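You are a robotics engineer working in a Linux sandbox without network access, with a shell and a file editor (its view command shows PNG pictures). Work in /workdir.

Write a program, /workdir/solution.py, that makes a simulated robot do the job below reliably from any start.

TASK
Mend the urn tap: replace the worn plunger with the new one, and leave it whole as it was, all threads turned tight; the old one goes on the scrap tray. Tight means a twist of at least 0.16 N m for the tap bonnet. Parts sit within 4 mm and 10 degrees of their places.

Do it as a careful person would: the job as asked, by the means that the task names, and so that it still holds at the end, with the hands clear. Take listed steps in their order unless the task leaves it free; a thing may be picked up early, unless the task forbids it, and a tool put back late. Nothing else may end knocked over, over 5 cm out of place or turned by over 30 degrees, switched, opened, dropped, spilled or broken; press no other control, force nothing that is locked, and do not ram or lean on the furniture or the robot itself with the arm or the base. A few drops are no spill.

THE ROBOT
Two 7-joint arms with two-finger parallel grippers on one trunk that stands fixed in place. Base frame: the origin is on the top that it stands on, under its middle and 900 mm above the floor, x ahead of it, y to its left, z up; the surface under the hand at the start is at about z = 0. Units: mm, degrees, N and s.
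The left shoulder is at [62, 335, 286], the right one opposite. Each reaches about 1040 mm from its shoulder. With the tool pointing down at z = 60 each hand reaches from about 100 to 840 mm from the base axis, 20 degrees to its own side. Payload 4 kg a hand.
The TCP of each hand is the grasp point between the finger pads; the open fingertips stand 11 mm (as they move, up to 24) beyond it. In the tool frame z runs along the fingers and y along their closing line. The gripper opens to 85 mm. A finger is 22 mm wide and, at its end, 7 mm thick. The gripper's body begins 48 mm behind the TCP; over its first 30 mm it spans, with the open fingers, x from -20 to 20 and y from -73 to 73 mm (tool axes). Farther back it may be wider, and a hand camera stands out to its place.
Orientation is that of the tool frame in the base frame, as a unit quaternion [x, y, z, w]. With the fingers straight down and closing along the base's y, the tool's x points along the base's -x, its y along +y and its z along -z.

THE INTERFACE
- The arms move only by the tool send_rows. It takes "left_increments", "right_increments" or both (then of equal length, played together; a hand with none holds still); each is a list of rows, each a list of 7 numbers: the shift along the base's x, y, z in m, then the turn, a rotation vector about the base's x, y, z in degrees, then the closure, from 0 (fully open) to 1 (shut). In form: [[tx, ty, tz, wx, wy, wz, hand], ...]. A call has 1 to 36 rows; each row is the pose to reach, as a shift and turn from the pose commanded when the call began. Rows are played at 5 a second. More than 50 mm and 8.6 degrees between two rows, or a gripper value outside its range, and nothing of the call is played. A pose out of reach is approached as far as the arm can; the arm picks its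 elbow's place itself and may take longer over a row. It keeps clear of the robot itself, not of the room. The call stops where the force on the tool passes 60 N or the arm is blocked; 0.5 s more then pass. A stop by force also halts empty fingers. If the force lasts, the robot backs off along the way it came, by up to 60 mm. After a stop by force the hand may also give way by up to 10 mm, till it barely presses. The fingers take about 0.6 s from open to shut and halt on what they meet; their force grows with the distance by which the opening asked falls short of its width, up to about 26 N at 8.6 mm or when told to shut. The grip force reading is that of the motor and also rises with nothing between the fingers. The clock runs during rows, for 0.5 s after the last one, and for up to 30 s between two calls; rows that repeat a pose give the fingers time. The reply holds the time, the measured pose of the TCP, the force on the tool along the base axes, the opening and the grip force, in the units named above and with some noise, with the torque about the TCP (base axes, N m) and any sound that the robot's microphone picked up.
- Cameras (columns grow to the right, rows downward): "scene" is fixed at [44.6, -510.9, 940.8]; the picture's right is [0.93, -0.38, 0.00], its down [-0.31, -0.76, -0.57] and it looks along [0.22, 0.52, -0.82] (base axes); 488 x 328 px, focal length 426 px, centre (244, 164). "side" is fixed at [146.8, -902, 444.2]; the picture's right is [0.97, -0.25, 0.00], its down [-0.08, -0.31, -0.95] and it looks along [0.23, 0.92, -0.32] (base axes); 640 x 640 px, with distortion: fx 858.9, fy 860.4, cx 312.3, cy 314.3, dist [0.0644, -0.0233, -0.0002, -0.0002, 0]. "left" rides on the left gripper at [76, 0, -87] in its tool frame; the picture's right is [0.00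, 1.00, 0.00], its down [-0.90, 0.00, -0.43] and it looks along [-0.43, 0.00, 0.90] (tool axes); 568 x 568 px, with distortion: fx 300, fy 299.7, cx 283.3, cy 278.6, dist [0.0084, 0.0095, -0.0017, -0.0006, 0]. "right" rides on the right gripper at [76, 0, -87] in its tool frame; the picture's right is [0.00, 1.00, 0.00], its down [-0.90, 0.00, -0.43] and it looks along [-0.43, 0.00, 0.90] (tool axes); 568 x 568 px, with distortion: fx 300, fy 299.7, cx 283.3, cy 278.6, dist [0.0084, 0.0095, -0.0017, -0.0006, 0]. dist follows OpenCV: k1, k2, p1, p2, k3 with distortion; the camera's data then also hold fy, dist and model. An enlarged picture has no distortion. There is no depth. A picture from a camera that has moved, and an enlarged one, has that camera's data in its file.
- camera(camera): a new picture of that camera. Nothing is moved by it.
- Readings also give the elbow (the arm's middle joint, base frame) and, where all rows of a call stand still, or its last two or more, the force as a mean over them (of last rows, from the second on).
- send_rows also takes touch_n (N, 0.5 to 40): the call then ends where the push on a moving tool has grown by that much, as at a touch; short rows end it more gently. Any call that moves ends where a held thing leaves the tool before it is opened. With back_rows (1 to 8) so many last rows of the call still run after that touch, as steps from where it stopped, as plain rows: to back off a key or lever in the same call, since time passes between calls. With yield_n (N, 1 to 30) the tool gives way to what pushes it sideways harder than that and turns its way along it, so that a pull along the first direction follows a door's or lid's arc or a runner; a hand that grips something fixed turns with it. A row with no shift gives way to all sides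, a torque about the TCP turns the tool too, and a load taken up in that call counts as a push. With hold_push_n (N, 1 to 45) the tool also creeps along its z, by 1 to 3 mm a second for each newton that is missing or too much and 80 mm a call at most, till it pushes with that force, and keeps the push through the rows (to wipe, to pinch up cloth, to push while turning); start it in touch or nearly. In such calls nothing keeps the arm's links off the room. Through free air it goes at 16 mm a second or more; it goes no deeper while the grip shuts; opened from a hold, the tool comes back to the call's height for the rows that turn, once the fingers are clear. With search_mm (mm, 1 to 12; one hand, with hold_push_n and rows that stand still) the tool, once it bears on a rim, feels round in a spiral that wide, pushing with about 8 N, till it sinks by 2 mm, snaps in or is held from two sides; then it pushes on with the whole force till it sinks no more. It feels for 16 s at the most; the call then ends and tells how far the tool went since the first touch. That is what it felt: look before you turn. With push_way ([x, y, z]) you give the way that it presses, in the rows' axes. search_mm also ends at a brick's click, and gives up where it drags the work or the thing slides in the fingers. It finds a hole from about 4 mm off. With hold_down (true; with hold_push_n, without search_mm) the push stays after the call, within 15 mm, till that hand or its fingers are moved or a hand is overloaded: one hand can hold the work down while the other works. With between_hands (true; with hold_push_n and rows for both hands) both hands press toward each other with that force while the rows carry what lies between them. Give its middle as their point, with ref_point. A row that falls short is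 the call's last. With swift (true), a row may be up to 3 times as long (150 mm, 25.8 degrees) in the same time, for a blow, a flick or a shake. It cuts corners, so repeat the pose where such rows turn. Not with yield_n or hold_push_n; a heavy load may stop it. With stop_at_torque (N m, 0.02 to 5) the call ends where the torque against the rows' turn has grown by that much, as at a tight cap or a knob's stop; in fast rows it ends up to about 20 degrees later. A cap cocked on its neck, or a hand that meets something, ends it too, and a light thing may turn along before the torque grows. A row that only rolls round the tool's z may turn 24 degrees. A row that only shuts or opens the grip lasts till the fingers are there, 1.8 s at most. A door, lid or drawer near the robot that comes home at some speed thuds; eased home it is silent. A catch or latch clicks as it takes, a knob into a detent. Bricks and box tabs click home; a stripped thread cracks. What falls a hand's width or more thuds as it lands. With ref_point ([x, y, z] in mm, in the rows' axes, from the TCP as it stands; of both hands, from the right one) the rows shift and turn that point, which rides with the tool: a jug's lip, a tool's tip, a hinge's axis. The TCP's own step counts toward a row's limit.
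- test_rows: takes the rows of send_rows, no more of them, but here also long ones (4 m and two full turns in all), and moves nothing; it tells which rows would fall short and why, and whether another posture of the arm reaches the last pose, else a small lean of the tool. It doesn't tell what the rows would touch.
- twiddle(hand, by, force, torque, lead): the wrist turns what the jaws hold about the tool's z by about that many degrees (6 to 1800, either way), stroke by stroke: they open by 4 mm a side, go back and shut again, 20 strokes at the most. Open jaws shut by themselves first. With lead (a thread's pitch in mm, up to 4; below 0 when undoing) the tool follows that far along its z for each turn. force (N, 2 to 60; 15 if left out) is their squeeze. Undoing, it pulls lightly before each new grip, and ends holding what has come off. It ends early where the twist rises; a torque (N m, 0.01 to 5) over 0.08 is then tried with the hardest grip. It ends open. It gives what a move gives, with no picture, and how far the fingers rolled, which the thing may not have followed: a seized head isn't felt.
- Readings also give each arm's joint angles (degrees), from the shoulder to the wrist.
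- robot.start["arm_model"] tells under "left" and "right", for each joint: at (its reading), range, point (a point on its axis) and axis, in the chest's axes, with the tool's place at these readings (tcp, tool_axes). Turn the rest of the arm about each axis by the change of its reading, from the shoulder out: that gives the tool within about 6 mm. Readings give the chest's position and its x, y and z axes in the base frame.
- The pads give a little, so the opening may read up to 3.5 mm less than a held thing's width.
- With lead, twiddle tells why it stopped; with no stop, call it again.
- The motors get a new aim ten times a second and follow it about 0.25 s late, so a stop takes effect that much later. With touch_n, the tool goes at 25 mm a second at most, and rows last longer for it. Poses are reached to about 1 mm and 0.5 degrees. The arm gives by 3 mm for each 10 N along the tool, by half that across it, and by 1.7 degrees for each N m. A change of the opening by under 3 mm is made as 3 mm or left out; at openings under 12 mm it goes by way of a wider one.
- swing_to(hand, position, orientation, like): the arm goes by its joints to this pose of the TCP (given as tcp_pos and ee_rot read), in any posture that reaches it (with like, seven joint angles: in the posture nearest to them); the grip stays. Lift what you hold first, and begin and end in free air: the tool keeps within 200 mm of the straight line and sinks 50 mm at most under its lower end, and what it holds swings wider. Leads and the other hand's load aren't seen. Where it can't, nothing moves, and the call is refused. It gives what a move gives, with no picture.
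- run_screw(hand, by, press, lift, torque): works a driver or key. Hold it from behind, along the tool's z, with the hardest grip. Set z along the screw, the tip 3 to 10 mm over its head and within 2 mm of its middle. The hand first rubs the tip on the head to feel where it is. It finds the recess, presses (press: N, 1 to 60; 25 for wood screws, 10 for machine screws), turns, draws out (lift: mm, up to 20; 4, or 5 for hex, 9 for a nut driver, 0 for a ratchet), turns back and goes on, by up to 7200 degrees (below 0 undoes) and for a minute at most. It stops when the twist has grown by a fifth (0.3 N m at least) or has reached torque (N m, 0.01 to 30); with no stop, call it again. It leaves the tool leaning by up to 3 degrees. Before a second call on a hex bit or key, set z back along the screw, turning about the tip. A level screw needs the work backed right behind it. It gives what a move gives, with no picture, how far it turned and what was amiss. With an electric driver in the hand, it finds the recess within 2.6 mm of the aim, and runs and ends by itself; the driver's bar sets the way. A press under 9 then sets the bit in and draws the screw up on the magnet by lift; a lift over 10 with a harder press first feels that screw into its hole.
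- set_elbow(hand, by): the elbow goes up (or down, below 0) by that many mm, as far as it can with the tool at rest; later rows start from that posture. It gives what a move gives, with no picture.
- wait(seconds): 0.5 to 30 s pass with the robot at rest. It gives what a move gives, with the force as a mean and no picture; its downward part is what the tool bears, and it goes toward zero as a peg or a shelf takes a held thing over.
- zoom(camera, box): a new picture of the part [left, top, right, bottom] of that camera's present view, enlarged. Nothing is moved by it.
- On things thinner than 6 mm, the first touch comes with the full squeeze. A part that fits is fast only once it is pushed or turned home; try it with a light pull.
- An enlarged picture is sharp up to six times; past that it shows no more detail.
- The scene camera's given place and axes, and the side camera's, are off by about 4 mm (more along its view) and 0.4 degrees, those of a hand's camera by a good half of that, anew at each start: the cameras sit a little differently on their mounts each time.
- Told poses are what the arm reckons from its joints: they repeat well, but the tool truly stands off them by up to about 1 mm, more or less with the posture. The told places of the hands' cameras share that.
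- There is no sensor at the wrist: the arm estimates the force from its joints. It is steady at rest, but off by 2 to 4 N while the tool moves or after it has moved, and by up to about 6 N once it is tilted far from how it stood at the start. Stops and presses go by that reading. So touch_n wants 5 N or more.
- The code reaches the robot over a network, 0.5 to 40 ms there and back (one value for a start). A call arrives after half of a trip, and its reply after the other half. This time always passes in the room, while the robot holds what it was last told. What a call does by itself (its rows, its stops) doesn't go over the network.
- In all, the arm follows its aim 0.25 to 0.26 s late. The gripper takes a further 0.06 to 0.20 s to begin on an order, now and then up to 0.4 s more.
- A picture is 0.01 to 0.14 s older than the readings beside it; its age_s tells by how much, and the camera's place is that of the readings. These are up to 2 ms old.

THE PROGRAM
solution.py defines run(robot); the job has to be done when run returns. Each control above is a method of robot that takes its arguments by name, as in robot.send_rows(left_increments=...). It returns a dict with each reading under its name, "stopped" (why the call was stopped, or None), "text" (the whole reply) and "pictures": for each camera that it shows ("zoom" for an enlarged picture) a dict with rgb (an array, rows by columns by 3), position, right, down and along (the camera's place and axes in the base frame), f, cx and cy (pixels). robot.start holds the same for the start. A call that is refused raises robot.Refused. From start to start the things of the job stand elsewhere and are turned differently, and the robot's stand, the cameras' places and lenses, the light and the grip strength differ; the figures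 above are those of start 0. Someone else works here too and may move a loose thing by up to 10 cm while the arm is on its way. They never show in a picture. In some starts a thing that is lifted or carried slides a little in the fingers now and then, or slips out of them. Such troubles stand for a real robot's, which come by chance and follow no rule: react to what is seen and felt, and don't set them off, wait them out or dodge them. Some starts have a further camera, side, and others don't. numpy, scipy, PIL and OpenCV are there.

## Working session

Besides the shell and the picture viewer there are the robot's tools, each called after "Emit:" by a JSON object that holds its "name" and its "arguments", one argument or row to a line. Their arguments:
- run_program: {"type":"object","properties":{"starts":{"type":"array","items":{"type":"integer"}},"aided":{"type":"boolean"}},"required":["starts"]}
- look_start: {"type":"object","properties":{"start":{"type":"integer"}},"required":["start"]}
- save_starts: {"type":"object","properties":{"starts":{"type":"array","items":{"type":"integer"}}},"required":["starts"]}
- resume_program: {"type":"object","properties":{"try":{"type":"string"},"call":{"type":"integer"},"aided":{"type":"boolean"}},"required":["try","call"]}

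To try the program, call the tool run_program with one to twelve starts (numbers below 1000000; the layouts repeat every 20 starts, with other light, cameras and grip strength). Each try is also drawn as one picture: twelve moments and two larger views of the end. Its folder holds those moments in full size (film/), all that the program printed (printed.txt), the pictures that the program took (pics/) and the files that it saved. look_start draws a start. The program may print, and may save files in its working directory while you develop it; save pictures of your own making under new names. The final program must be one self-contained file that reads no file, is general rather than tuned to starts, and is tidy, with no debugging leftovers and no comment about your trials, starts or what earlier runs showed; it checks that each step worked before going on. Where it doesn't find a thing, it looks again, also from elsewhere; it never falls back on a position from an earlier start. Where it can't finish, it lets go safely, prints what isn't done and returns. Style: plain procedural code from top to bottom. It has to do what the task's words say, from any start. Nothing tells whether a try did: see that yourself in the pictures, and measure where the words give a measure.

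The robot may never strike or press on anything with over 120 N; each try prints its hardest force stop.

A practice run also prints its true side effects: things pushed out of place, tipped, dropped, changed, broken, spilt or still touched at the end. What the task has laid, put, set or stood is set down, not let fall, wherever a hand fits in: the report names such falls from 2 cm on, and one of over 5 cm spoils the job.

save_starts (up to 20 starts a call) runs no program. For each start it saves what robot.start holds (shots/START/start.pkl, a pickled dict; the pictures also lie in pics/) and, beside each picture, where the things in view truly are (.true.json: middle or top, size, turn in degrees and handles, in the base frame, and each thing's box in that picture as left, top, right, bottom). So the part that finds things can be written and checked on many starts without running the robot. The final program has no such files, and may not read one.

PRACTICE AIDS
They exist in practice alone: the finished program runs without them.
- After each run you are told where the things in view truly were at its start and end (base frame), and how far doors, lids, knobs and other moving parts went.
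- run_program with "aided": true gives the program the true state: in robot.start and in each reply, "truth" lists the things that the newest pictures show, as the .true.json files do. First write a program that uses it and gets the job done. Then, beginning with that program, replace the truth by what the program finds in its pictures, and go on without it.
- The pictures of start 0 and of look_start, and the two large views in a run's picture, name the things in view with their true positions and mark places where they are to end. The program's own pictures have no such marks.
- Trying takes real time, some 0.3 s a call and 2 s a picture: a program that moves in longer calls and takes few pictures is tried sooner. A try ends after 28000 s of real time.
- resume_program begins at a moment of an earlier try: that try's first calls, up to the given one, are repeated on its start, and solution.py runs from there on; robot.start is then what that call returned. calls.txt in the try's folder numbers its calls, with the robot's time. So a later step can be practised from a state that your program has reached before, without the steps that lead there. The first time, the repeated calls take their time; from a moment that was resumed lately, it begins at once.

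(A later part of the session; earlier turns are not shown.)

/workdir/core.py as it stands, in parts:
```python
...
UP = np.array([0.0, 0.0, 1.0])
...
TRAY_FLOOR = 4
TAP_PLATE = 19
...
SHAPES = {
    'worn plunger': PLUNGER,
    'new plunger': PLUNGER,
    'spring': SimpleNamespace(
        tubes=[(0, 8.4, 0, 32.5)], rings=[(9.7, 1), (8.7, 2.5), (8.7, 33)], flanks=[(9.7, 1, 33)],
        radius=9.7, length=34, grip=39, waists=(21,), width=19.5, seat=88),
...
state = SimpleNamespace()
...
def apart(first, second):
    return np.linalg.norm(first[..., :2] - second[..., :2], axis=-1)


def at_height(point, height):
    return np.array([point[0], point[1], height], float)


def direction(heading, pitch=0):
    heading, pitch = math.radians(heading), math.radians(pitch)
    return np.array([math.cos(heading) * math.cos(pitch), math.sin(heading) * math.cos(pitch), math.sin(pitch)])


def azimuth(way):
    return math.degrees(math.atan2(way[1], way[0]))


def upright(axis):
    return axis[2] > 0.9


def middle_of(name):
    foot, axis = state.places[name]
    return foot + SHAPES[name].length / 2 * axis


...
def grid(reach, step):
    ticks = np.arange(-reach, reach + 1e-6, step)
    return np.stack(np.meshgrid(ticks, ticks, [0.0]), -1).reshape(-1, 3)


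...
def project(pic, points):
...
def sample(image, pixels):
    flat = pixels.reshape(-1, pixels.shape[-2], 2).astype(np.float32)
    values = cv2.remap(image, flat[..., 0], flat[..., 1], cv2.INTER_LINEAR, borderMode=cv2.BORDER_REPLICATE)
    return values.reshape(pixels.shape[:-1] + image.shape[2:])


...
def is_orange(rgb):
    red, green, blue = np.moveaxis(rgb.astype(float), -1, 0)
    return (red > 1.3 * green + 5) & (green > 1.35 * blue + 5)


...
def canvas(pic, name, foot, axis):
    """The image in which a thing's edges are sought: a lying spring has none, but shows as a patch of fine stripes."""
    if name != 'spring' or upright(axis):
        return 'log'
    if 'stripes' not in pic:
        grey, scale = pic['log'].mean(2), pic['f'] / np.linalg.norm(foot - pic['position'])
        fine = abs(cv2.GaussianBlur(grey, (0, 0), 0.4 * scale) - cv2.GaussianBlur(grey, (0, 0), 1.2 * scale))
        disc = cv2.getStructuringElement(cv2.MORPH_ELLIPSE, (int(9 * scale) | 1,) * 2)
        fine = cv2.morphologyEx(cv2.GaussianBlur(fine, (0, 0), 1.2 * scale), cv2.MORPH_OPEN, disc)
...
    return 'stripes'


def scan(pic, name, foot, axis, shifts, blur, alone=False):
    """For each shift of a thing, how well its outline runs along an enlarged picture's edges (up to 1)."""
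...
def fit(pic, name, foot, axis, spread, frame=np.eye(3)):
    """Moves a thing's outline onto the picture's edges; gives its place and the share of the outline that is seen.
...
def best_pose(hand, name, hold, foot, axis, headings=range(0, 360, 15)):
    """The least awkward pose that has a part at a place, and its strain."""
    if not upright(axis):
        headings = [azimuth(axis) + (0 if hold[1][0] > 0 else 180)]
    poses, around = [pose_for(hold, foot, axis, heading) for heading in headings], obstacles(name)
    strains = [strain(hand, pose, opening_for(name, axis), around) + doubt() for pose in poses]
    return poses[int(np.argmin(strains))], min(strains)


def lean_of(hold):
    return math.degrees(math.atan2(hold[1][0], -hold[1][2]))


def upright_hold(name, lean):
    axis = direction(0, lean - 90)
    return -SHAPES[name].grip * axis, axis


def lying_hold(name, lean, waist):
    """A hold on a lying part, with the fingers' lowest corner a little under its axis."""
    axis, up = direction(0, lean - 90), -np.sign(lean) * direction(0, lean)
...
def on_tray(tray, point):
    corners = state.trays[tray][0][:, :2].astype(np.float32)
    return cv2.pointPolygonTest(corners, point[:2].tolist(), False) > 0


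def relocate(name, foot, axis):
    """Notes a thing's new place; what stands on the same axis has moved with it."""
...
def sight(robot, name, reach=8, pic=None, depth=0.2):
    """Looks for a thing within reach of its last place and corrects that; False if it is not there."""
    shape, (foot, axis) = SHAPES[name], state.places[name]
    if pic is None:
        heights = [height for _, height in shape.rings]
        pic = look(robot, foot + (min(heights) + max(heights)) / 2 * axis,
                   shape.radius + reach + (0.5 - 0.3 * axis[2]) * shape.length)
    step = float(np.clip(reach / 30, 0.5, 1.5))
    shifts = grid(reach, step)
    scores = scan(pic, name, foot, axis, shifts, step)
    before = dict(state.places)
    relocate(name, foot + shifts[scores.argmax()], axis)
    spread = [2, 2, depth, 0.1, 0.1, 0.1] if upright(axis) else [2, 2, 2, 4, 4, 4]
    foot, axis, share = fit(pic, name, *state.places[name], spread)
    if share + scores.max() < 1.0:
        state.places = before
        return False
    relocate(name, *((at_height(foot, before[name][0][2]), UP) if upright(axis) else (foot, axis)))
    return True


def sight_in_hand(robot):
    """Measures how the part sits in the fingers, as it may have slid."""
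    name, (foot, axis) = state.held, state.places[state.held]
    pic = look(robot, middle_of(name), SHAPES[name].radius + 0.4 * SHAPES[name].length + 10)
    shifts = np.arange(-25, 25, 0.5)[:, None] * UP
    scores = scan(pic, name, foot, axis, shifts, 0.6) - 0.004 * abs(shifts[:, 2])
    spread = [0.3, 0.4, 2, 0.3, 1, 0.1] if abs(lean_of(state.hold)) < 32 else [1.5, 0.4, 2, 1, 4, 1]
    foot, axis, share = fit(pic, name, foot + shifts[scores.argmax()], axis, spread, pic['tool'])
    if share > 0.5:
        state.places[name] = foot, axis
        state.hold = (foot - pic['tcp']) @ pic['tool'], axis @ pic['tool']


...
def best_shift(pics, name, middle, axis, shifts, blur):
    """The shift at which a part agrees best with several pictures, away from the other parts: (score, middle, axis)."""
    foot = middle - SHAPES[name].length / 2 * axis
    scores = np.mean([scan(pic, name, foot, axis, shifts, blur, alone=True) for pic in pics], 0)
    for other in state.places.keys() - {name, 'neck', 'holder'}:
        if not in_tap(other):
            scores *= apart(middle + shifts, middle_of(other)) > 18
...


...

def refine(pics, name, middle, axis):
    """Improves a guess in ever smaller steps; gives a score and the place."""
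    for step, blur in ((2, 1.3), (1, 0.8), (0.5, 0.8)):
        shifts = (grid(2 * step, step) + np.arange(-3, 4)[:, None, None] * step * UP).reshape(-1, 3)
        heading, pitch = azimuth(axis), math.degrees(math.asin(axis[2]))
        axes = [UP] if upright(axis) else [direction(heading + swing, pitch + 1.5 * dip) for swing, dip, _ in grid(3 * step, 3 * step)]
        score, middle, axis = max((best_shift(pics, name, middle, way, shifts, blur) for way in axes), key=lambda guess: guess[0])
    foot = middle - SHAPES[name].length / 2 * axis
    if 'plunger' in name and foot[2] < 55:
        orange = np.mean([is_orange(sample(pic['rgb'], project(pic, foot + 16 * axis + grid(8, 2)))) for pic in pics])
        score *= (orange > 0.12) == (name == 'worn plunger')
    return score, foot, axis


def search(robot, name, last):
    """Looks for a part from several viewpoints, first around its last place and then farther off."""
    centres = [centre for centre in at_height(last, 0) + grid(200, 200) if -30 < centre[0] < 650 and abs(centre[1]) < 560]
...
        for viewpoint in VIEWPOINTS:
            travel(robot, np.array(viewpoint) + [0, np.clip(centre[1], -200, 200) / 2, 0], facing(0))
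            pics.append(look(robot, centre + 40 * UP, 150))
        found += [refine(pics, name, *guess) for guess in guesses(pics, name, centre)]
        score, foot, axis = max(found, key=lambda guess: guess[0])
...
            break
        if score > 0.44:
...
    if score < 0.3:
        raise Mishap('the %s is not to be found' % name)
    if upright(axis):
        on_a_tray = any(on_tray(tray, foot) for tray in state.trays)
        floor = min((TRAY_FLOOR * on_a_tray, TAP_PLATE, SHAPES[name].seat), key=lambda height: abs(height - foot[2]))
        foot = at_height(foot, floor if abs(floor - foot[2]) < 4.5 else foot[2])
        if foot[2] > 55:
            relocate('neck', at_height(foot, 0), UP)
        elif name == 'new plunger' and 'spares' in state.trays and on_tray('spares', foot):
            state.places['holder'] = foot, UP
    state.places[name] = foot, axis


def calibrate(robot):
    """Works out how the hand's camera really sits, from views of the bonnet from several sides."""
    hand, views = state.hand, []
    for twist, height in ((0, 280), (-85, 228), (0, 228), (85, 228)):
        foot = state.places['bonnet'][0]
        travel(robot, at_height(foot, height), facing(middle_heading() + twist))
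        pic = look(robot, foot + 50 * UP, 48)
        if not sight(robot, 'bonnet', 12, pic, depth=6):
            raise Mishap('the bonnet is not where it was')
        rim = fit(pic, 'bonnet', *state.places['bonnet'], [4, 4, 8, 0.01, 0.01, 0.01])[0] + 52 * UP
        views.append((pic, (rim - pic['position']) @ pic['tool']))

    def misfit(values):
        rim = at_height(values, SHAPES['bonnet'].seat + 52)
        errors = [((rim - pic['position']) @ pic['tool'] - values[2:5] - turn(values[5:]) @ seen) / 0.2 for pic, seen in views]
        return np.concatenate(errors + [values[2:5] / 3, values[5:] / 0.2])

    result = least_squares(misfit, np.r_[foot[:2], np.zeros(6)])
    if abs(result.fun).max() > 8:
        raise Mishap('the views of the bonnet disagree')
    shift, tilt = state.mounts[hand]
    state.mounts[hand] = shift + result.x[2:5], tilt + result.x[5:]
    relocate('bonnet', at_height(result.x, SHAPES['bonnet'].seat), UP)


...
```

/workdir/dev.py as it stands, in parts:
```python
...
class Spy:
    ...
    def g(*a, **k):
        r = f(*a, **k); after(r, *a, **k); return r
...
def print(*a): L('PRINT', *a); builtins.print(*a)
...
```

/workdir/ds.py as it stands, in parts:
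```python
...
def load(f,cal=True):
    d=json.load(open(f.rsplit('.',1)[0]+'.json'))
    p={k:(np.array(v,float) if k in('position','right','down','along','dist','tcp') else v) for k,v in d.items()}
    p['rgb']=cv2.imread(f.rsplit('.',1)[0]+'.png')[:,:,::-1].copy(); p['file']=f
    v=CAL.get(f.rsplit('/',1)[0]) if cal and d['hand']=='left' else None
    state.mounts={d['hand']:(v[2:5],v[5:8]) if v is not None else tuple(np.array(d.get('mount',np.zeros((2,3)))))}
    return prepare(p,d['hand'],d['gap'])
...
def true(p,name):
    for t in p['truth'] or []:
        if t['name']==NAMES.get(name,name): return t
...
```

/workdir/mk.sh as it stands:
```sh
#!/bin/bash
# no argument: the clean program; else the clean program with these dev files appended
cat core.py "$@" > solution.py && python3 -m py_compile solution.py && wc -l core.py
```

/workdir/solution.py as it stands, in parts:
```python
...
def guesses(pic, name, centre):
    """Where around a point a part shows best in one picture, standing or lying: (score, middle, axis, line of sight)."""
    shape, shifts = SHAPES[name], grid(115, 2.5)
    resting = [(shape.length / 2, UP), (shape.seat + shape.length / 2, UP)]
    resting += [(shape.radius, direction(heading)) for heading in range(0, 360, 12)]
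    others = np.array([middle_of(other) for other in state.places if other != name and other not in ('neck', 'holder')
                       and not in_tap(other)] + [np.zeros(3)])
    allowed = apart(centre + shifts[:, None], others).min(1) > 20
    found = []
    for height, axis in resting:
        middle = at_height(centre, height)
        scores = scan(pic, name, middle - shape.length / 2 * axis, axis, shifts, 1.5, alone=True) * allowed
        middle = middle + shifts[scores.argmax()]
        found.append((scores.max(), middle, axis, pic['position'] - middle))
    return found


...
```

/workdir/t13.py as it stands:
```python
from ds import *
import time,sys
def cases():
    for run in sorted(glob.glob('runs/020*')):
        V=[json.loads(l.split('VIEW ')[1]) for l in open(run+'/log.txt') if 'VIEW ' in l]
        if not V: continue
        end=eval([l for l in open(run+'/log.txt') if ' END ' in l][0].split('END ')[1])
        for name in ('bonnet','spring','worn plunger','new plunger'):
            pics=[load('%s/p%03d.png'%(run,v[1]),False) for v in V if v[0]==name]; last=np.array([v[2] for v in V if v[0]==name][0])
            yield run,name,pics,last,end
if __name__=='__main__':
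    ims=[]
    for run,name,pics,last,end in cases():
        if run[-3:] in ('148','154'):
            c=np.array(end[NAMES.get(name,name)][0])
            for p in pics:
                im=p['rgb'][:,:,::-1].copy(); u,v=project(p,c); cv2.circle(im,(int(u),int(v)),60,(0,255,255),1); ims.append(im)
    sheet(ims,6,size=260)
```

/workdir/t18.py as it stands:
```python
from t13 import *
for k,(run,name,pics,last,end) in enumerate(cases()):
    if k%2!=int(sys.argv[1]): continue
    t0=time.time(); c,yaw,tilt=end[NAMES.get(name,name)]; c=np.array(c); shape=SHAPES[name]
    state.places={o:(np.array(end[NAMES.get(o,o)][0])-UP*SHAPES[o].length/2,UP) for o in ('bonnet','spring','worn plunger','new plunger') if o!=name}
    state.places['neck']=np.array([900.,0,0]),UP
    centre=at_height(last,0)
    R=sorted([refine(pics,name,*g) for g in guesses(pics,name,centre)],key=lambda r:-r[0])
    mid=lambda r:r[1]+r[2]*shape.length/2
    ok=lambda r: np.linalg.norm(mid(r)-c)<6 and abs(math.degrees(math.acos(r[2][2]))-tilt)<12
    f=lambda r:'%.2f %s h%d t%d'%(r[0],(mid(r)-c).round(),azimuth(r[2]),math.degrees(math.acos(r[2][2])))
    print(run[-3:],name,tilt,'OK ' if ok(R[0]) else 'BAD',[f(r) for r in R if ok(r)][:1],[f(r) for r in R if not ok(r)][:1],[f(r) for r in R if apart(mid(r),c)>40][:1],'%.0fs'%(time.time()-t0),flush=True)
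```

```bash
cd /workdir && python3 - <<'EOF'
s=open('core.py').read()
s=s.replace("[3 * np.clip(fine, 0.04, 0.08)]","[10 * np.clip(fine, 0.04, 0.08)]")
s=s.replace('''    found = []
    centres = [centre for centre in at_height(last, 0) + grid(200, 200) if -30 < centre[0] < 650 and abs(centre[1]) < 560]
    for centre in sorted(centres, key=lambda centre: apart(centre, last)):
        pics = []
''','''    centres = [centre for centre in at_height(last, 0) + grid(200, 200) if -30 < centre[0] < 650 and abs(centre[1]) < 560]
    centres, found = sorted(centres, key=lambda centre: apart(centre, last)), []
    while centres:
        centre, pics = centres.pop(0), []
''')
s=s.replace('''        if score > 0.44:
            break
''','''        if score > 0.44 and apart(foot, centre) < 100:
            break
        if score > 0.44:
            centres.insert(0, at_height(foot, 0))
''')
s=s.replace('''    return scores.max(), middle + shifts[scores.argmax()], axis
''','''    return scores.max() - (0 if upright(axis) else 0.1 * abs(axis[2])), middle + shifts[scores.argmax()], axis
''')
open('core.py','w').write(s)
EOF
grep -n "10 \* np.clip" core.py; (OMP_NUM_THREADS=1 python3 t18.py 0 > tmp/a.txt 2>&1 &  OMP_NUM_THREADS=1 python3 t18.py 1 > tmp/b.txt 2>&1; wait); cat tmp/a.txt tmp/b.txt
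cat > t20.py <<'EOF'
from ds import *
# close-view sighting of dropped parts, from a slightly wrong start
rng=np.random.default_rng(0)
for run in sorted(glob.glob('runs/018*')):
    for l in open(run+'/log.txt'):
        if 'CLOSE' not in l: continue
        name=' '.join(l.split()[3:-1]); pic=load('%s/p%03d.png'%(run,int(l.split()[-1])))
        t=true(pic,name)
        if not t: print('no truth',run,name); continue
        c=np.array(t['centre']); half=SHAPES[name].length/2; state.places={}; state.held=None
        if t['tilt'] in (0,180): ax=UP
        else: ax=max((best_shift([pic],name,c,direction(h,90-t['tilt']),grid(2,1),1.0) for h in range(0,360,3)),key=lambda g:g[0])[2]
        out=[]
        for k in range(3):
            a=UP if upright(ax) else direction(azimuth(ax)+rng.normal(0,3),90-t['tilt']+rng.normal(0,3))
            state.places={name:(c+rng.normal(0,2,3)*[1,1,0 if upright(ax) else 1]-half*a,a)}
            S=[]; o=core.fit; core.fit=lambda *a,**k:(S.append(o(*a,**k)),S[-1])[1]; os=core.scan; T=[]; core.scan=lambda *a,**k:(T.append(os(*a,**k)),T[-1])[1]
            ok=sight(None,name,8,pic); core.fit=o; core.scan=os
            out.append('%d sh%.2f sc%.2f %s a%.0f'%(ok,S[0][2],T[0].max(),(middle_of(name)-c).round(),math.degrees(math.acos(min(1,state.places[name][1]@ax)))))
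        print(run[-3:],name,t['tilt'],out)
EOF
python3 t20.py
```

```text
256:        pic['stripes'] = np.dstack([10 * np.clip(fine, 0.04, 0.08)] * 3)
142 bonnet 90 BAD [] ['0.36 [-161.  110.   -7.] h6 t100'] ['0.36 [-161.  110.   -7.] h6 t100'] 8s
142 worn plunger 98 OK  ['0.58 [ 1. -0. -1.] h138 t98'] ['0.33 [  4. -33.  -0.] h-133 t91'] ['0.00 [ 67. -81.   6.] h85 t58'] 6s
148 bonnet 90 OK  ['0.62 [ 1. -3. -1.] h67 t91'] ['0.49 [-14. -37.  -1.] h-112 t89'] ['0.32 [-111.  165.  -10.] h46 t96'] 8s
148 worn plunger 0 OK  ['0.67 [ 1. -2.  0.] h0 t0'] ['0.38 [ -8.  -3. -18.] h0 t0'] ['0.00 [ -20.   70. -104.] h46 t96'] 5s
151 bonnet 90 BAD [] ['0.40 [27. 21. -2.] h34 t94'] ['0.37 [  4. 127.  16.] h0 t0'] 9s
151 worn plunger 1 OK  ['0.81 [-1. -1.  1.] h0 t0'] ['0.32 [-47.  40. -95.] h-145 t96'] ['0.32 [-47.  40. -95.] h-145 t96'] 6s
154 bonnet 91 OK  ['0.68 [-1. -1.  1.] h-64 t91'] ['0.50 [-17.  32.   3.] h115 t87'] ['0.29 [ 52.  82. -28.] h48 t94'] 6s
154 worn plunger 98 OK  ['0.51 [ 0. -1.  2.] h-147 t98'] ['0.00 [124.  49.  -2.] h136 t91'] ['0.00 [124.  49.  -2.] h136 t91'] 5s
142 spring 90 OK  ['0.59 [2. 1. 2.] h73 t89'] ['0.54 [ 2. -1.  5.] h69 t61'] ['0.32 [-156. -147.    2.] h0 t0'] 4s
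142 new plunger 0 OK  ['0.76 [1. 0. 0.] h0 t0'] ['0.38 [ 0. -0. 14.] h0 t0'] ['0.31 [ 75.  67. -15.] h-163 t94'] 5s
148 spring 90 OK  ['0.52 [ 3. -2.  3.] h70 t89'] ['0.52 [ 5. -1.  6.] h-109 t89'] ['0.28 [148. 183.  32.] h0 t0'] 4s
148 new plunger 120 OK  ['0.62 [-2. -2. -1.] h159 t119'] ['0.32 [ 14. 108. -16.] h174 t85'] ['0.32 [ 14. 108. -16.] h174 t85'] 6s
151 spring 0 OK  ['0.47 [-3.  1. -4.] h0 t0'] ['0.45 [-3.  1. -6.] h0 t0'] ['0.33 [-54.  15.  -4.] h0 t0'] 3s
151 new plunger 70 OK  ['0.51 [-1. -0.  2.] h-33 t72'] ['0.34 [-72.  89. -16.] h165 t85'] ['0.34 [-72.  89. -16.] h165 t85'] 6s
154 spring 90 OK  ['0.56 [ 0. -1. -1.] h-63 t87'] ['0.46 [ 1. -1.  4.] h-55 t72'] ['0.30 [-141.  -77.   84.] h0 t0'] 4s
154 new plunger 0 OK  ['0.45 [ 1. -1.  0.] h0 t0'] ['0.40 [ 3. -4.  4.] h0 t0'] ['0.26 [-41. -13. -29.] h115 t103'] 7s
113 spring 0 ['1 sh0.91 sc0.53 [0. 0. 0.] a0', '1 sh0.92 sc0.55 [0. 0. 0.] a0', '1 sh0.81 sc0.52 [-1.  1.  0.] a0']
113 worn plunger 98 ['0 sh0.41 sc0.40 [ 0. -5. -0.] a4', '0 sh0.42 sc0.39 [-1. -1.  1.] a4', '1 sh0.75 sc0.62 [ 2. -1.  2.] a1']
113 new plunger 76 ['1 sh0.61 sc0.48 [1. 0. 1.] a2', '1 sh0.68 sc0.74 [2. 0. 1.] a2', '1 sh0.68 sc0.53 [2. 0. 1.] a2']
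121 bonnet 90 ['0 sh0.43 sc0.50 [3. 3. 2.] a6', '1 sh0.82 sc0.77 [1. 0. 4.] a0', '1 sh0.84 sc0.50 [ 2. -1.  3.] a1']
121 spring 0 ['1 sh0.90 sc0.61 [0. 0. 0.] a0', '1 sh0.93 sc0.58 [-1.  1.  0.] a0', '1 sh0.90 sc0.61 [0. 0. 0.] a0']
121 worn plunger 0 ['1 sh0.90 sc0.85 [1. 0. 0.] a0', '1 sh0.90 sc0.85 [1. 0. 0.] a0', '1 sh0.90 sc0.85 [1. 0. 0.] a0']
121 new plunger 98 ['1 sh0.77 sc0.59 [-1.  1.  0.] a1', '1 sh0.77 sc0.60 [-1.  1.  0.] a1', '1 sh0.78 sc0.69 [-1.  1.  0.] a1']
123 spring 0 ['1 sh0.93 sc0.62 [ 0. -1.  0.] a0', '1 sh0.90 sc0.64 [ 0. -1.  0.] a0', '1 sh0.93 sc0.63 [ 0. -1.  0.] a0']
123 worn plunger 0 ['1 sh0.70 sc0.85 [ 0. -1.  0.] a0', '1 sh0.70 sc0.86 [ 0. -1.  0.] a0', '1 sh0.70 sc0.85 [ 0. -1.  0.] a0']
123 new plunger 0 ['1 sh0.66 sc0.76 [ 1. -1.  0.] a0', '1 sh0.67 sc0.78 [ 1. -1.  0.] a0', '1 sh0.67 sc0.79 [ 1. -1.  0.] a0']
124 bonnet 0 ['1 sh0.72 sc0.56 [-1. -0.  0.] a0', '1 sh0.72 sc0.57 [-1. -0.  0.] a0', '1 sh0.72 sc0.57 [-1. -0.  0.] a0']
124 spring 90 ['0 sh0.26 sc0.44 [-2. -3.  1.] a4', '0 sh0.29 sc0.44 [-2.  1.  1.] a4', '0 sh0.23 sc0.39 [2. 3. 2.] a4']
124 worn plunger 59 ['1 sh0.64 sc0.40 [-1. -1.  0.] a2', '1 sh0.83 sc0.75 [-0. -1.  2.] a2', '1 sh0.82 sc0.63 [-0. -1.  2.] a1']
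124 new plunger 81 ['1 sh0.64 sc0.66 [ 1. -1.  6.] a1', '0 sh0.42 sc0.31 [ 1. -1. -1.] a8', '1 sh0.61 sc0.82 [-2.  1. -2.] a5']
127 bonnet 0 ['1 sh0.97 sc0.77 [-0. -0.  0.] a0', '1 sh0.97 sc0.78 [-0. -0.  0.] a0', '1 sh0.97 sc0.76 [-0. -0.  0.] a0']
127 spring 180 ['1 sh0.85 sc0.62 [-1. -1.  0.] a0', '1 sh0.85 sc0.62 [-1. -1.  0.] a0', '1 sh0.85 sc0.60 [-1. -1.  0.] a0']
127 new plunger 97 ['1 sh0.57 sc0.62 [-2. -0. -4.] a1', '0 sh0.53 sc0.44 [-0. -1.  3.] a5', '1 sh0.74 sc0.45 [ 1. -1.  4.] a2']
136 bonnet 90 ['1 sh0.78 sc0.42 [0. 1. 0.] a1', '1 sh0.77 sc0.56 [0. 1. 0.] a1', '0 sh0.41 sc0.26 [ 1. -0.  1.] a7']
136 spring 0 ['1 sh0.85 sc0.54 [1. 1. 0.] a0', '1 sh0.85 sc0.53 [1. 1. 0.] a0', '1 sh0.85 sc0.51 [1. 1. 0.] a0']
136 worn plunger 98 ['0 sh0.51 sc0.47 [-0. -1. -2.] a5', '1 sh0.72 sc0.53 [1. 0. 0.] a2', '1 sh0.59 sc0.51 [2. 1. 1.] a8']
136 new plunger 82 ['1 sh0.75 sc0.66 [0. 1. 2.] a1', '1 sh0.72 sc0.82 [0. 1. 1.] a1', '1 sh0.75 sc0.84 [0. 1. 1.] a1']
```

```bash
cd /workdir && python3 - <<'EOF'
s=open('core.py').read()
a=s.index('def refine('); b=s.index('def search(')
s=s[:a]+'''def refine(pics, name, middle, axis):
    """Improves a guess in ever smaller steps, with several pictures also in height and slope; gives a score and the place."""
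    levels, dips = (range(-3, 4), (-4.5, 0, 4.5)) if len(pics) > 1 else ([0], [0])
    for step, blur in ((2, 1.3), (1, 0.8), (0.5, 0.8)):
        shifts = np.vstack([grid(3 * step, step) + level * step * UP for level in levels])
        heading, pitch = azimuth(axis), math.degrees(math.asin(axis[2]))
        axes = [direction(heading + step * swing, pitch + step * dip) for swing in (-3, 0, 3) for dip in dips]
        score, middle, axis = max((best_shift(pics, name, middle, way, shifts, blur) for way in ([UP] if upright(axis) else axes)),
                                  key=lambda guess: guess[0])
    foot = middle - SHAPES[name].length / 2 * axis
    if 'plunger' in name and foot[2] < 55:
        orange = np.mean([is_orange(sample(pic['rgb'], project(pic, foot + 16 * axis + grid(8, 2)))) for pic in pics])
        score *= (orange > 0.12) == (name == 'worn plunger')
    return score, foot, axis


'''+s[b:]
a=s.index('''    if upright(axis):
        on_a_tray = any('''); b=s.index('def calibrate(')
s=s[:a]+'''    floors = np.array([TRAY_FLOOR * any(on_tray(tray, foot) for tray in state.trays), TAP_PLATE, SHAPES[name].seat])
    if name == 'spring' and not upright(axis):
        middle, axis = foot + SHAPES[name].length / 2 * axis, direction(azimuth(axis))
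        foot, floors = middle - SHAPES[name].length / 2 * axis, floors + SHAPES[name].radius
    if (upright(axis) or name == 'spring') and abs(floors - foot[2]).min() < 6:
        foot = at_height(foot, floors[abs(floors - foot[2]).argmin()])
    if upright(axis) and foot[2] > 55:
        relocate('neck', at_height(foot, 0), UP)
    elif upright(axis) and name == 'new plunger' and 'spares' in state.trays and on_tray('spares', foot):
        state.places['holder'] = foot, UP
    state.places[name] = foot, axis


'''+s[b:]
old=s[s.index("    step = float(np.clip(reach / 30, 0.5, 1.5))"):s.index("def sight_in_hand(")]
s=s.replace(old,'''    if not upright(axis):
        score, foot, axis = refine([pic], name, middle_of(name), axis)
        if score > 0.35:
            state.places[name] = foot, axis
        return score > 0.35
    step = float(np.clip(reach / 30, 0.5, 1.5))
    shifts, before = grid(reach, step), dict(state.places)
    scores = scan(pic, name, foot, axis, shifts, step)
    relocate(name, foot + shifts[scores.argmax()], axis)
    fitted, _, share = fit(pic, name, *state.places[name], [2, 2, depth, 0.1, 0.1, 0.1])
    if share + scores.max() < 1.0:
        state.places = before
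        return False
    relocate(name, at_height(fitted, foot[2]), UP)
    return True


''')
open('core.py','w').write(s)
t=open('t20.py').read()
t=t.replace("'%d sh%.2f sc%.2f %s a%.0f'%(ok,S[0][2],T[0].max(),","'%d sc%.2f %s a%.0f'%(ok,max(q.max() for q in T[-3:]),")
t=t.replace("if t['tilt'] in (0,180): ax=UP","if t['tilt'] in (0,180): continue")
open('t20.py','w').write(t)
EOF
python3 t20.py; ./mk.sh dev.py
```

```text
113 worn plunger 98 ['1 sc0.73 [ 0.  0. -1.] a1', '1 sc0.66 [-0.  1. -3.] a4', '1 sc0.73 [-0.  1. -2.] a1']
113 new plunger 76 ['1 sc0.61 [1. 0. 2.] a2', '1 sc0.60 [2. 0. 2.] a5', '1 sc0.65 [1. 1. 0.] a3']
121 bonnet 90 ['1 sc0.81 [0. 1. 0.] a1', '1 sc0.83 [1. 1. 3.] a2', '1 sc0.67 [-0.  0.  1.] a5']
121 new plunger 98 ['1 sc0.74 [0. 1. 3.] a4', '1 sc0.78 [-2.  1. -3.] a4', '1 sc0.77 [-1.  1. -1.] a1']
124 spring 90 ['1 sc0.51 [ 0. -0.  1.] a4', '1 sc0.60 [-1.  0. -4.] a5', '1 sc0.51 [ 1. -1.  4.] a2']
124 worn plunger 59 ['1 sc0.74 [ 0. -2.  4.] a2', '1 sc0.76 [-2. -1. -3.] a3', '1 sc0.76 [ 0. -2.  3.] a2']
124 new plunger 81 ['1 sc0.84 [-1.  0.  0.] a5', '1 sc0.82 [-2.  0. -3.] a0', '1 sc0.83 [-1. -0.  2.] a3']
127 new plunger 97 ['1 sc0.76 [ 0. -1.  1.] a2', '1 sc0.75 [-0. -1.  1.] a1', '1 sc0.55 [-1.  0.  2.] a4']
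136 bonnet 90 ['1 sc0.69 [ 1.  1. -0.] a3', '1 sc0.72 [-1.  2. -2.] a4', '1 sc0.75 [ 0.  0. -0.] a2']
136 worn plunger 98 ['1 sc0.54 [4. 1. 2.] a4', '1 sc0.56 [1. 0. 1.] a2', '1 sc0.59 [2. 1. 2.] a6']
136 new plunger 82 ['1 sc0.81 [ 0.  1. -0.] a1', '1 sc0.72 [-2.  2. -5.] a1', '1 sc0.79 [1. 1. 4.] a1']
1126 core.py
```

Emit:
{"name": "run_program", "arguments": {
  "starts": [110,113,114,115],
  "aided": true
}}

```text
start 110: the program ran to its end; ended at 511 s after 320 calls; force stops 1, the hardest at 60 N; side effects: none; picture: runs/021_start110/film.png
truly, at the start (base frame, mm): urn tap body middle [205.0, 79.0, 50.0], turned -19.0 degrees; new plunger middle [236.0, 223.0, 40.0], turned -81.0 degrees; tap bonnet middle [200.0, 65.0, 135.0], turned -19.0 degrees; scrap tray middle [264.0, -175.0, 15.0], turned -162.0 degrees; urn tap leaflet middle [486.0, 209.0, 133.0], turned -104.0 degrees; spares tray middle [233.0, 242.0, 9.0], turned -81.0 degrees; chopping board middle [550.0, -270.0, 7.0], turned 90.0 degrees
truly, at the end (base frame, mm): urn tap body middle [205.0, 79.0, 50.0], turned -19.0 degrees; new plunger middle [236.0, 223.0, 40.0], turned -81.0 degrees; tap spring middle [396.0, -52.0, 9.0], turned -89.0 degrees; tap bonnet middle [138.0, -68.0, 45.0], turned -34.0 degrees; worn plunger middle [200.0, 65.0, 102.0], turned -19.0 degrees; scrap tray middle [264.0, -175.0, 15.0], turned -162.0 degrees; tea towel middle [449.0, -630.0, 3.0], its own corners [[561.0, -721.0, 1.0], [562.0, -714.0, 3.0], [553.0, -716.0, 5.0], [551.0, -719.0, 6.0]], 26% lying open
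Trying again: the spring is no longer in the fingers
Trying again: the hand does not reach there
Trying again: the hand does not reach there
Trying again: the hand was stopped on its way
Trying again: the hand was stopped on its way
Trying again: the hand does not reach there
Trying again: the hand does not reach there
Trying again: row 1 steps farther than a row can; nothing moved
Trying again: the hand does not reach there
Trying again: the hand does not reach there
Trying again: the hand does not reach there
Trying again: the hand does not reach there
Trying again: the hand does not reach there
Trying again: the hand does not reach there
Stopped, as the spring could not be brought to the table. Not done: spring to the table, worn plunger to the scrap tray, new plunger to the tap, spring to the tap, bonnet to the tap.

start 113: the program ran to its end; ended at 108 s after 72 calls; force stops 0; side effects: none; picture: runs/021_start113/film.png
truly, at the start (base frame, mm): urn tap body middle [296.0, 64.0, 50.0], turned -90.0 degrees; new plunger middle [269.0, 247.0, 40.0], turned -97.0 degrees; tap bonnet middle [281.0, 64.0, 135.0], turned -90.0 degrees; scrap tray middle [255.0, -161.0, 15.0], turned -115.0 degrees; urn tap leaflet middle [592.0, 245.0, 133.0], turned -101.0 degrees; spares tray middle [272.0, 267.0, 9.0], turned -97.0 degrees
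truly, at the end (base frame, mm): urn tap body middle [296.0, 64.0, 50.0], turned -90.0 degrees; new plunger middle [269.0, 247.0, 40.0], turned -97.0 degrees; tap bonnet middle [281.0, 64.0, 135.0], turned -90.0 degrees; scrap tray middle [255.0, -161.0, 15.0], turned -115.0 degrees
Looking again: the views of the bonnet disagree
Looking again: the views of the bonnet disagree
Looking again: the views of the bonnet disagree
Stopped, as the things of the job were not made out. Not done: bonnet to the table, spring to the table, worn plunger to the scrap tray, new plunger to the tap, spring to the tap, bonnet to the tap.

start 114: the program ran to its end; ended at 445 s after 286 calls; force stops 0; side effects: none; picture: runs/021_start114/film.png
truly, at the start (base frame, mm): urn tap body middle [177.0, 130.0, 50.0], turned -43.0 degrees; new plunger middle [219.0, 321.0, 40.0], turned -80.0 degrees; tap bonnet middle [166.0, 119.0, 135.0], turned -43.0 degrees; scrap tray middle [230.0, -158.0, 15.0], turned -152.0 degrees; urn tap leaflet middle [499.0, 281.0, 133.0], turned -96.0 degrees; spares tray middle [215.0, 341.0, 9.0], turned -80.0 degrees
truly, at the end (base frame, mm): urn tap body middle [177.0, 130.0, 50.0], turned -44.0 degrees; new plunger middle [166.0, 119.0, 102.0], turned -80.0 degrees; tap bonnet middle [166.0, 119.0, 135.0], turned -45.0 degrees; worn plunger middle [225.0, -162.0, 40.0], turned -59.0 degrees; scrap tray middle [230.0, -158.0, 15.0], turned -152.0 degrees; tea towel middle [449.0, -580.0, 3.0], its own corners [[561.0, -671.0, 1.0], [562.0, -664.0, 3.0], [553.0, -666.0, 5.0], [551.0, -669.0, 6.0]], 26% lying open
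truly, parts that move: label drawer slides from 0 (shut) to 240 (open) mm: 0 at the start, 0 to 0 on the way, 0 at the end

start 115: the program ran to its end; ended at 484 s after 313 calls; force stops 0; side effects: none; picture: runs/021_start115/film.png
truly, at the start (base frame, mm): urn tap body middle [300.0, -80.0, 50.0], turned -81.0 degrees; new plunger middle [235.0, 134.0, 40.0], turned -98.0 degrees; tap bonnet middle [285.0, -82.0, 135.0], turned -81.0 degrees; scrap tray middle [292.0, -319.0, 15.0], turned -38.0 degrees; urn tap leaflet middle [568.0, 78.0, 133.0], turned -83.0 degrees; chopping board middle [600.0, -370.0, 7.0], turned 90.0 degrees
truly, at the end (base frame, mm): urn tap body middle [299.0, -79.0, 50.0], turned -81.0 degrees; new plunger middle [284.0, -81.0, 102.0], turned -113.0 degrees; tap spring middle [285.0, -83.0, 105.0], turned -76.0 degrees; tap bonnet middle [284.0, -81.0, 135.0], turned -83.0 degrees; worn plunger middle [294.0, -321.0, 40.0], turned -95.0 degrees; scrap tray middle [292.0, -319.0, 15.0], turned -38.0 degrees
Trying again: the bonnet is no longer in the fingers
```

```bash
cd /workdir && echo 110; grep -v "  fit\|  hold" runs/021_start110/log.txt | cut -c1-230 | sed -n 8,50p; echo 113; head -24 runs/021_start113/log.txt | cut -c1-200; echo 115; grep -v "  fit" runs/021_start115/log.txt | cut -c1-230 | sed -n '/MISHAP/,+22p'
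```

```text
110
 93 162.4   feel 9 False tcp [198.62  63.73 158.26] miss [-0.6 -0.2  0.2] F [-0.3  0.7 -1.5] [198.62  63.58 107.68]
 94 164.5 picked bonnet left hold [ 0.14  0.   50.58] gap 41.2 gripN 32.9 F [-0.4  0.6 -1.2] j [  15.   13.  -55.  120.   13.   54. -131.]
101 175.4    stop send_rows [137.8, -67.9, 49.7] F [-0.4, -0.8, 0.7] g 41.2 stopped in row 11 (left hand): the force on the tool changed by as much as was asked; the commanded pose now lies on the row's lin  
101 175.4   feel 7 True tcp [137.59 -68.53  49.78] miss [-0.45 -0.5   7.64] F [-0.4 -0.8  0.7] [137.45 -68.84  -0.36]
105 179.0 BROUGHT bonnet table
105 179.0 choose spring left hold [ 8.11  0.   38.15] -12
112 187.4   feel 9 False tcp [199.48  63.78 127.46] miss [-0.    0.23  0.46] F [-0.7 -1.3  1.3] 
115 191.6 picked spring left hold [ 7.97  0.   37.83] gap 19.2 gripN 32.4 F [-0.6 -0.3 -0.5] j [ 13.  42. -78. 112.  37.  74. -47.]
122 200.3    stop send_rows [362.2, -54.6, 62.2] F [0.7, -1.1, 1.3] g 0.0 stopped in row 3 (left hand): the held thing left the tool; the commanded pose is now the measured one  
122 200.3 !! MISHAP the spring is no longer in the fingers
122 200.3 PRINT Trying again: the spring is no longer in the fingers
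135 220.8   cand p020 spring 0.5 [395. -52.   9.] 2 90
135 220.8   cand p020 spring 0.53 [396. -52.   9.] -179 87
135 220.8   cand p020 spring 0.33 [434. -90.  15.] 0 0
135 220.8   cand p020 spring 0.41 [386. -54.   8.] 0 0
135 220.8   cand p020 spring 0.37 [395. -54.  18.] 2 90
135 220.8   cand p020 spring 0.51 [396. -52.  10.] -176 86
135 220.8   cand p020 spring 0.38 [396. -49.  18.] -179 87
135 220.8   cand p020 spring 0.3 [434. -89.  26.] 0 0
135 220.8   cand p020 spring 0.45 [395. -52.   9.] 176 86
135 220.8   cand p020 spring 0.5 [396. -52.   9.] 4 84
135 220.8 FOUND spring [412.63 -51.19   9.7 ] [-1.   -0.03  0.  ] true-est [ 0.4 -0.4 -0.7] tilt 90 yaw -89.0
138 226.1 survey {'scrap': array([ 262., -175.,   15.]), 'spares': array([233., 241.,   9.])}
141 230.3 survey {'scrap': array([ 262., -175.,   15.]), 'spares': array([234., 242.,   9.])}
144 234.1 survey {'scrap': array([ 263., -179.,   15.]), 'spares': array([234., 242.,   9.])}
146 235.6 choose spring right hold [ 7.86  0.   35.76] -40
151 252.1 !! MISHAP the hand does not reach there
151 252.1 PRINT Trying again: the hand does not reach there
162 268.4   cand p027 spring 0.56 [398. -51.   8.] 3 80
162 268.4   cand p027 spring 0.58 [397. -51.   9.] -179 85
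162 268.4   cand p027 spring 0.44 [387. -53.  10.] 0 0
162 268.4   cand p027 spring 0.55 [397. -51.  10.] -176 86
162 268.4   cand p027 spring 0.56 [398. -51.   9.] 4 79
162 268.4   cand p027 spring 0.37 [397. -51.  18.] 180 85
162 268.4   cand p027 spring 0.39 [397. -54.  18.] -2 83
162 268.4   cand p027 spring 0.45 [398. -50.  10.] 176 77
162 268.4   cand p027 spring 0.32 [435. -89.  15.] 0 0
162 268.4   cand p027 spring 0.46 [397. -52.  11.] -4 77
162 268.4 FOUND spring [414.13 -50.69   9.7 ] [-1.   -0.03  0.  ] true-est [-1.1 -0.9 -0.7] tilt 90 yaw -89.0
165 274.0 survey {'scrap': array([ 263., -174.,   15.]), 'spares': array([234., 242.,   9.])}
168 278.1 survey {'scrap': array([ 265., -178.,   15.]), 'spares': array([235., 243.,   9.])}
171 280.9 survey {'scrap': array([ 264., -178.,   15.]), 'spares': array([235., 242.,   9.])}
173 282.3 choose spring right hold [ 7.86  0.   35.76] -40
113
 10  29.1 survey {'scrap': array([ 252., -164.,   15.]), 'spares': array([271., 265.,   9.])}
 12  30.5   fit p002 bonnet [279.65  62.94  89.74] axis [0.06 0.11] share 0.87 scan 0.72 true-est [1.3 1.1 0.3] tilt 0 yaw -90.0
 14  31.6   fit p003 new plunger [269.83 241.91   9.77] axis [ 0.06 -0.  ] share 0.75 scan 0.71 true-est [-0.8  5.1 -5.8] tilt 0 yaw -97.0
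 18  41.9   fit p004 bonnet [276.19  61.    82.28] axis [0.11 0.17] share 0.90 scan 0.52 true-est [4.8 3.  7.7] tilt 0 yaw -90.0
 18  41.9   fit p004 bonnet [276.33  61.14  82.34] axis [0. 0.] share 0.86 scan 0.52 true-est [4.7 2.9 7.7] tilt 0 yaw -90.0
 21  46.2   fit p005 bonnet [276.11  68.38  82.09] axis [ 0.17 -0.06] share 0.92 scan 0.43 true-est [ 4.9 -4.4  7.9] tilt 0 yaw -90.0
 21  46.2   fit p005 bonnet [276.55  67.5   86.47] axis [-0.  0.] share 0.40 scan 0.43 true-est [ 4.5 -3.5  3.5] tilt 0 yaw -90.0
 25  51.0   fit p006 bonnet [276.34  61.24  82.3 ] axis [0.11 0.17] share 0.90 scan 0.48 true-est [4.7 2.8 7.7] tilt 0 yaw -90.0
 25  51.0   fit p006 bonnet [277.44  61.85  88.05] axis [ 0. -0.] share 0.38 scan 0.48 true-est [3.6 2.1 1.9] tilt 0 yaw -90.0
 29  55.7   fit p007 bonnet [283.53  60.92  82.09] axis [-0.06  0.11] share 0.96 scan 0.54 true-est [-2.5  3.1  7.9] tilt 0 yaw -90.0
 29  55.7   fit p007 bonnet [283.49  61.02  82.08] axis [-0.  0.] share 0.96 scan 0.54 true-est [-2.5  3.   7.9] tilt 0 yaw -90.0
 29  55.7 !! MISHAP the views of the bonnet disagree
 29  55.7 PRINT Looking again: the views of the bonnet disagree
 32  60.6 survey {'scrap': array([ 248., -161.,   15.]), 'spares': array([267., 261.,   9.])}
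 34  62.1   fit p009 bonnet [273.89  63.09  82.23] axis [0.11 0.06] share 0.88 scan 0.63 true-est [7.1 0.9 7.8] tilt 0 yaw -90.0
 36  63.2   fit p010 new plunger [264.41 240.87   4.36] axis [ 0.11 -0.  ] share 0.69 scan 0.67 true-est [ 4.6  6.1 -0.4] tilt 0 yaw -97.0
 39  65.8   fit p011 bonnet [276.14  60.97  82.16] axis [0.11 0.11] share 0.90 scan 0.50 true-est [4.9 3.  7.8] tilt 0 yaw -90.0
 39  65.8   fit p011 bonnet [276.29  61.1   82.23] axis [0. 0.] share 0.86 scan 0.50 true-est [4.7 2.9 7.8] tilt 0 yaw -90.0
 42  69.9   fit p012 bonnet [276.27  68.15  82.01] axis [ 0.17 -0.06] share 0.92 scan 0.42 true-est [ 4.7 -4.1  8. ] tilt 0 yaw -90.0
 42  69.9   fit p012 bonnet [276.8   67.15  87.14] axis [-0.  0.] share 0.42 scan 0.42 true-est [ 4.2 -3.1  2.9] tilt 0 yaw -90.0
 46  74.7   fit p013 bonnet [276.56  61.17  82.07] axis [0.11 0.11] share 0.90 scan 0.45 true-est [4.4 2.8 7.9] tilt 0 yaw -90.0
 46  74.7   fit p013 bonnet [277.87  61.85  88.69] axis [ 0. -0.] share 0.38 scan 0.45 true-est [3.1 2.1 1.3] tilt 0 yaw -90.0
 49  78.8   fit p014 bonnet [283.53  60.95  82.34] axis [-0.06  0.11] share 0.97 scan 0.55 true-est [-2.5  3.   7.7] tilt 0 yaw -90.0
 49  78.8   fit p014 bonnet [283.47  61.06  82.34] axis [-0.  0.] share 0.97 scan 0.55 true-est [-2.5  2.9  7.7] tilt 0 yaw -90.0
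115
 93 161.9 !! MISHAP the bonnet is no longer in the fingers
 93 161.9 PRINT Trying again: the bonnet is no longer in the fingers
104 177.9   cand p016 bonnet 0.74 [286. -82. 143.] 0 0
104 177.9   cand p016 bonnet 0.37 [281. -84. 130.] 0 0
104 177.9   cand p016 bonnet 0.38 [343. -25.  15.] 9 96
104 177.9   cand p016 bonnet 0.3 [308. -30.  17.] -171 90
104 177.9 FOUND bonnet [285.76 -82.42  98.  ] [0. 0. 1.] true-est [-0.8  0.4  0. ] tilt 0 yaw 43.0
107 186.2 survey {'scrap': array([ 292., -321.,   15.]), 'spares': array([239., 153.,   9.])}
110 190.2 survey {'scrap': array([ 292., -321.,   15.]), 'spares': array([239., 154.,   9.])}
113 193.2 survey {'scrap': array([ 294., -322.,   15.]), 'spares': array([239., 153.,   9.])}
116 197.5 lever 1123.3 true-est [-0.8  0.4  0. ] tilt 0 yaw 43.0
122 205.1   feel 9 False tcp [285.47 -82.78 148.35] miss [ 0.3  -0.09  0.35] F [-0.3  0.1 -0.6] 
126 212.1    stop send_rows [284.4, -82.4, 149.2] F [1.1, -1.2, -1.8] g 40.8 stopped in row 4 (left hand): the force on the tool changed by as much as was asked; the commanded pose now lies on the row's line  
126 212.1   feel 9 True tcp [284.77 -82.48 149.35] miss [ 0.  0. -9.] F [ 1.1 -1.2 -1.8] [284.82 -82.27  99.5 ]
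133 224.5   feel 9 False tcp [284.57 -82.98 157.45] miss [0.2 0.5 0. ] F [ 0.5  0.5 -1.4] [284.74 -82.6  107.5 ]
134 227.4 picked bonnet left hold [ 0.36 -0.   49.95] gap 40.8 gripN 26.4 F [ 1.6 -0.9 -0.3] j [  79.   29.   27.   92.  -14.   63. -103.]
139 234.4   hold [ 2.18 -0.03 51.35] -0.3
141 238.0    stop send_rows [353.8, 76.3, 50.7] F [-0.1, 1.7, 0.0] g 40.8 stopped in row 11 (left hand): the force on the tool changed by as much as was asked; the commanded pose now lies on the row's lin  
141 238.0   feel 7 True tcp [354.    76.11  50.73] miss [-1.05  0.46  7.37] F [-0.1  1.7  0. ] [354.99  74.65  -0.64]
145 241.3 BROUGHT bonnet table
145 241.3 choose spring left hold [-0. -0. 39.] 0
152 251.1   feel 9 False tcp [285.21 -82.88 126.9 ] miss [-0.18  0.05 -0.1 ] F [ 0.1 -0.1 -2. ] 
155 255.2 picked spring left hold [-0.55  0.   39.1 ] gap 19.7 gripN 30.7 F [-0.2 -2.  -0.2] j [63. 29.  3. 94. -1. 57. -0.]
```

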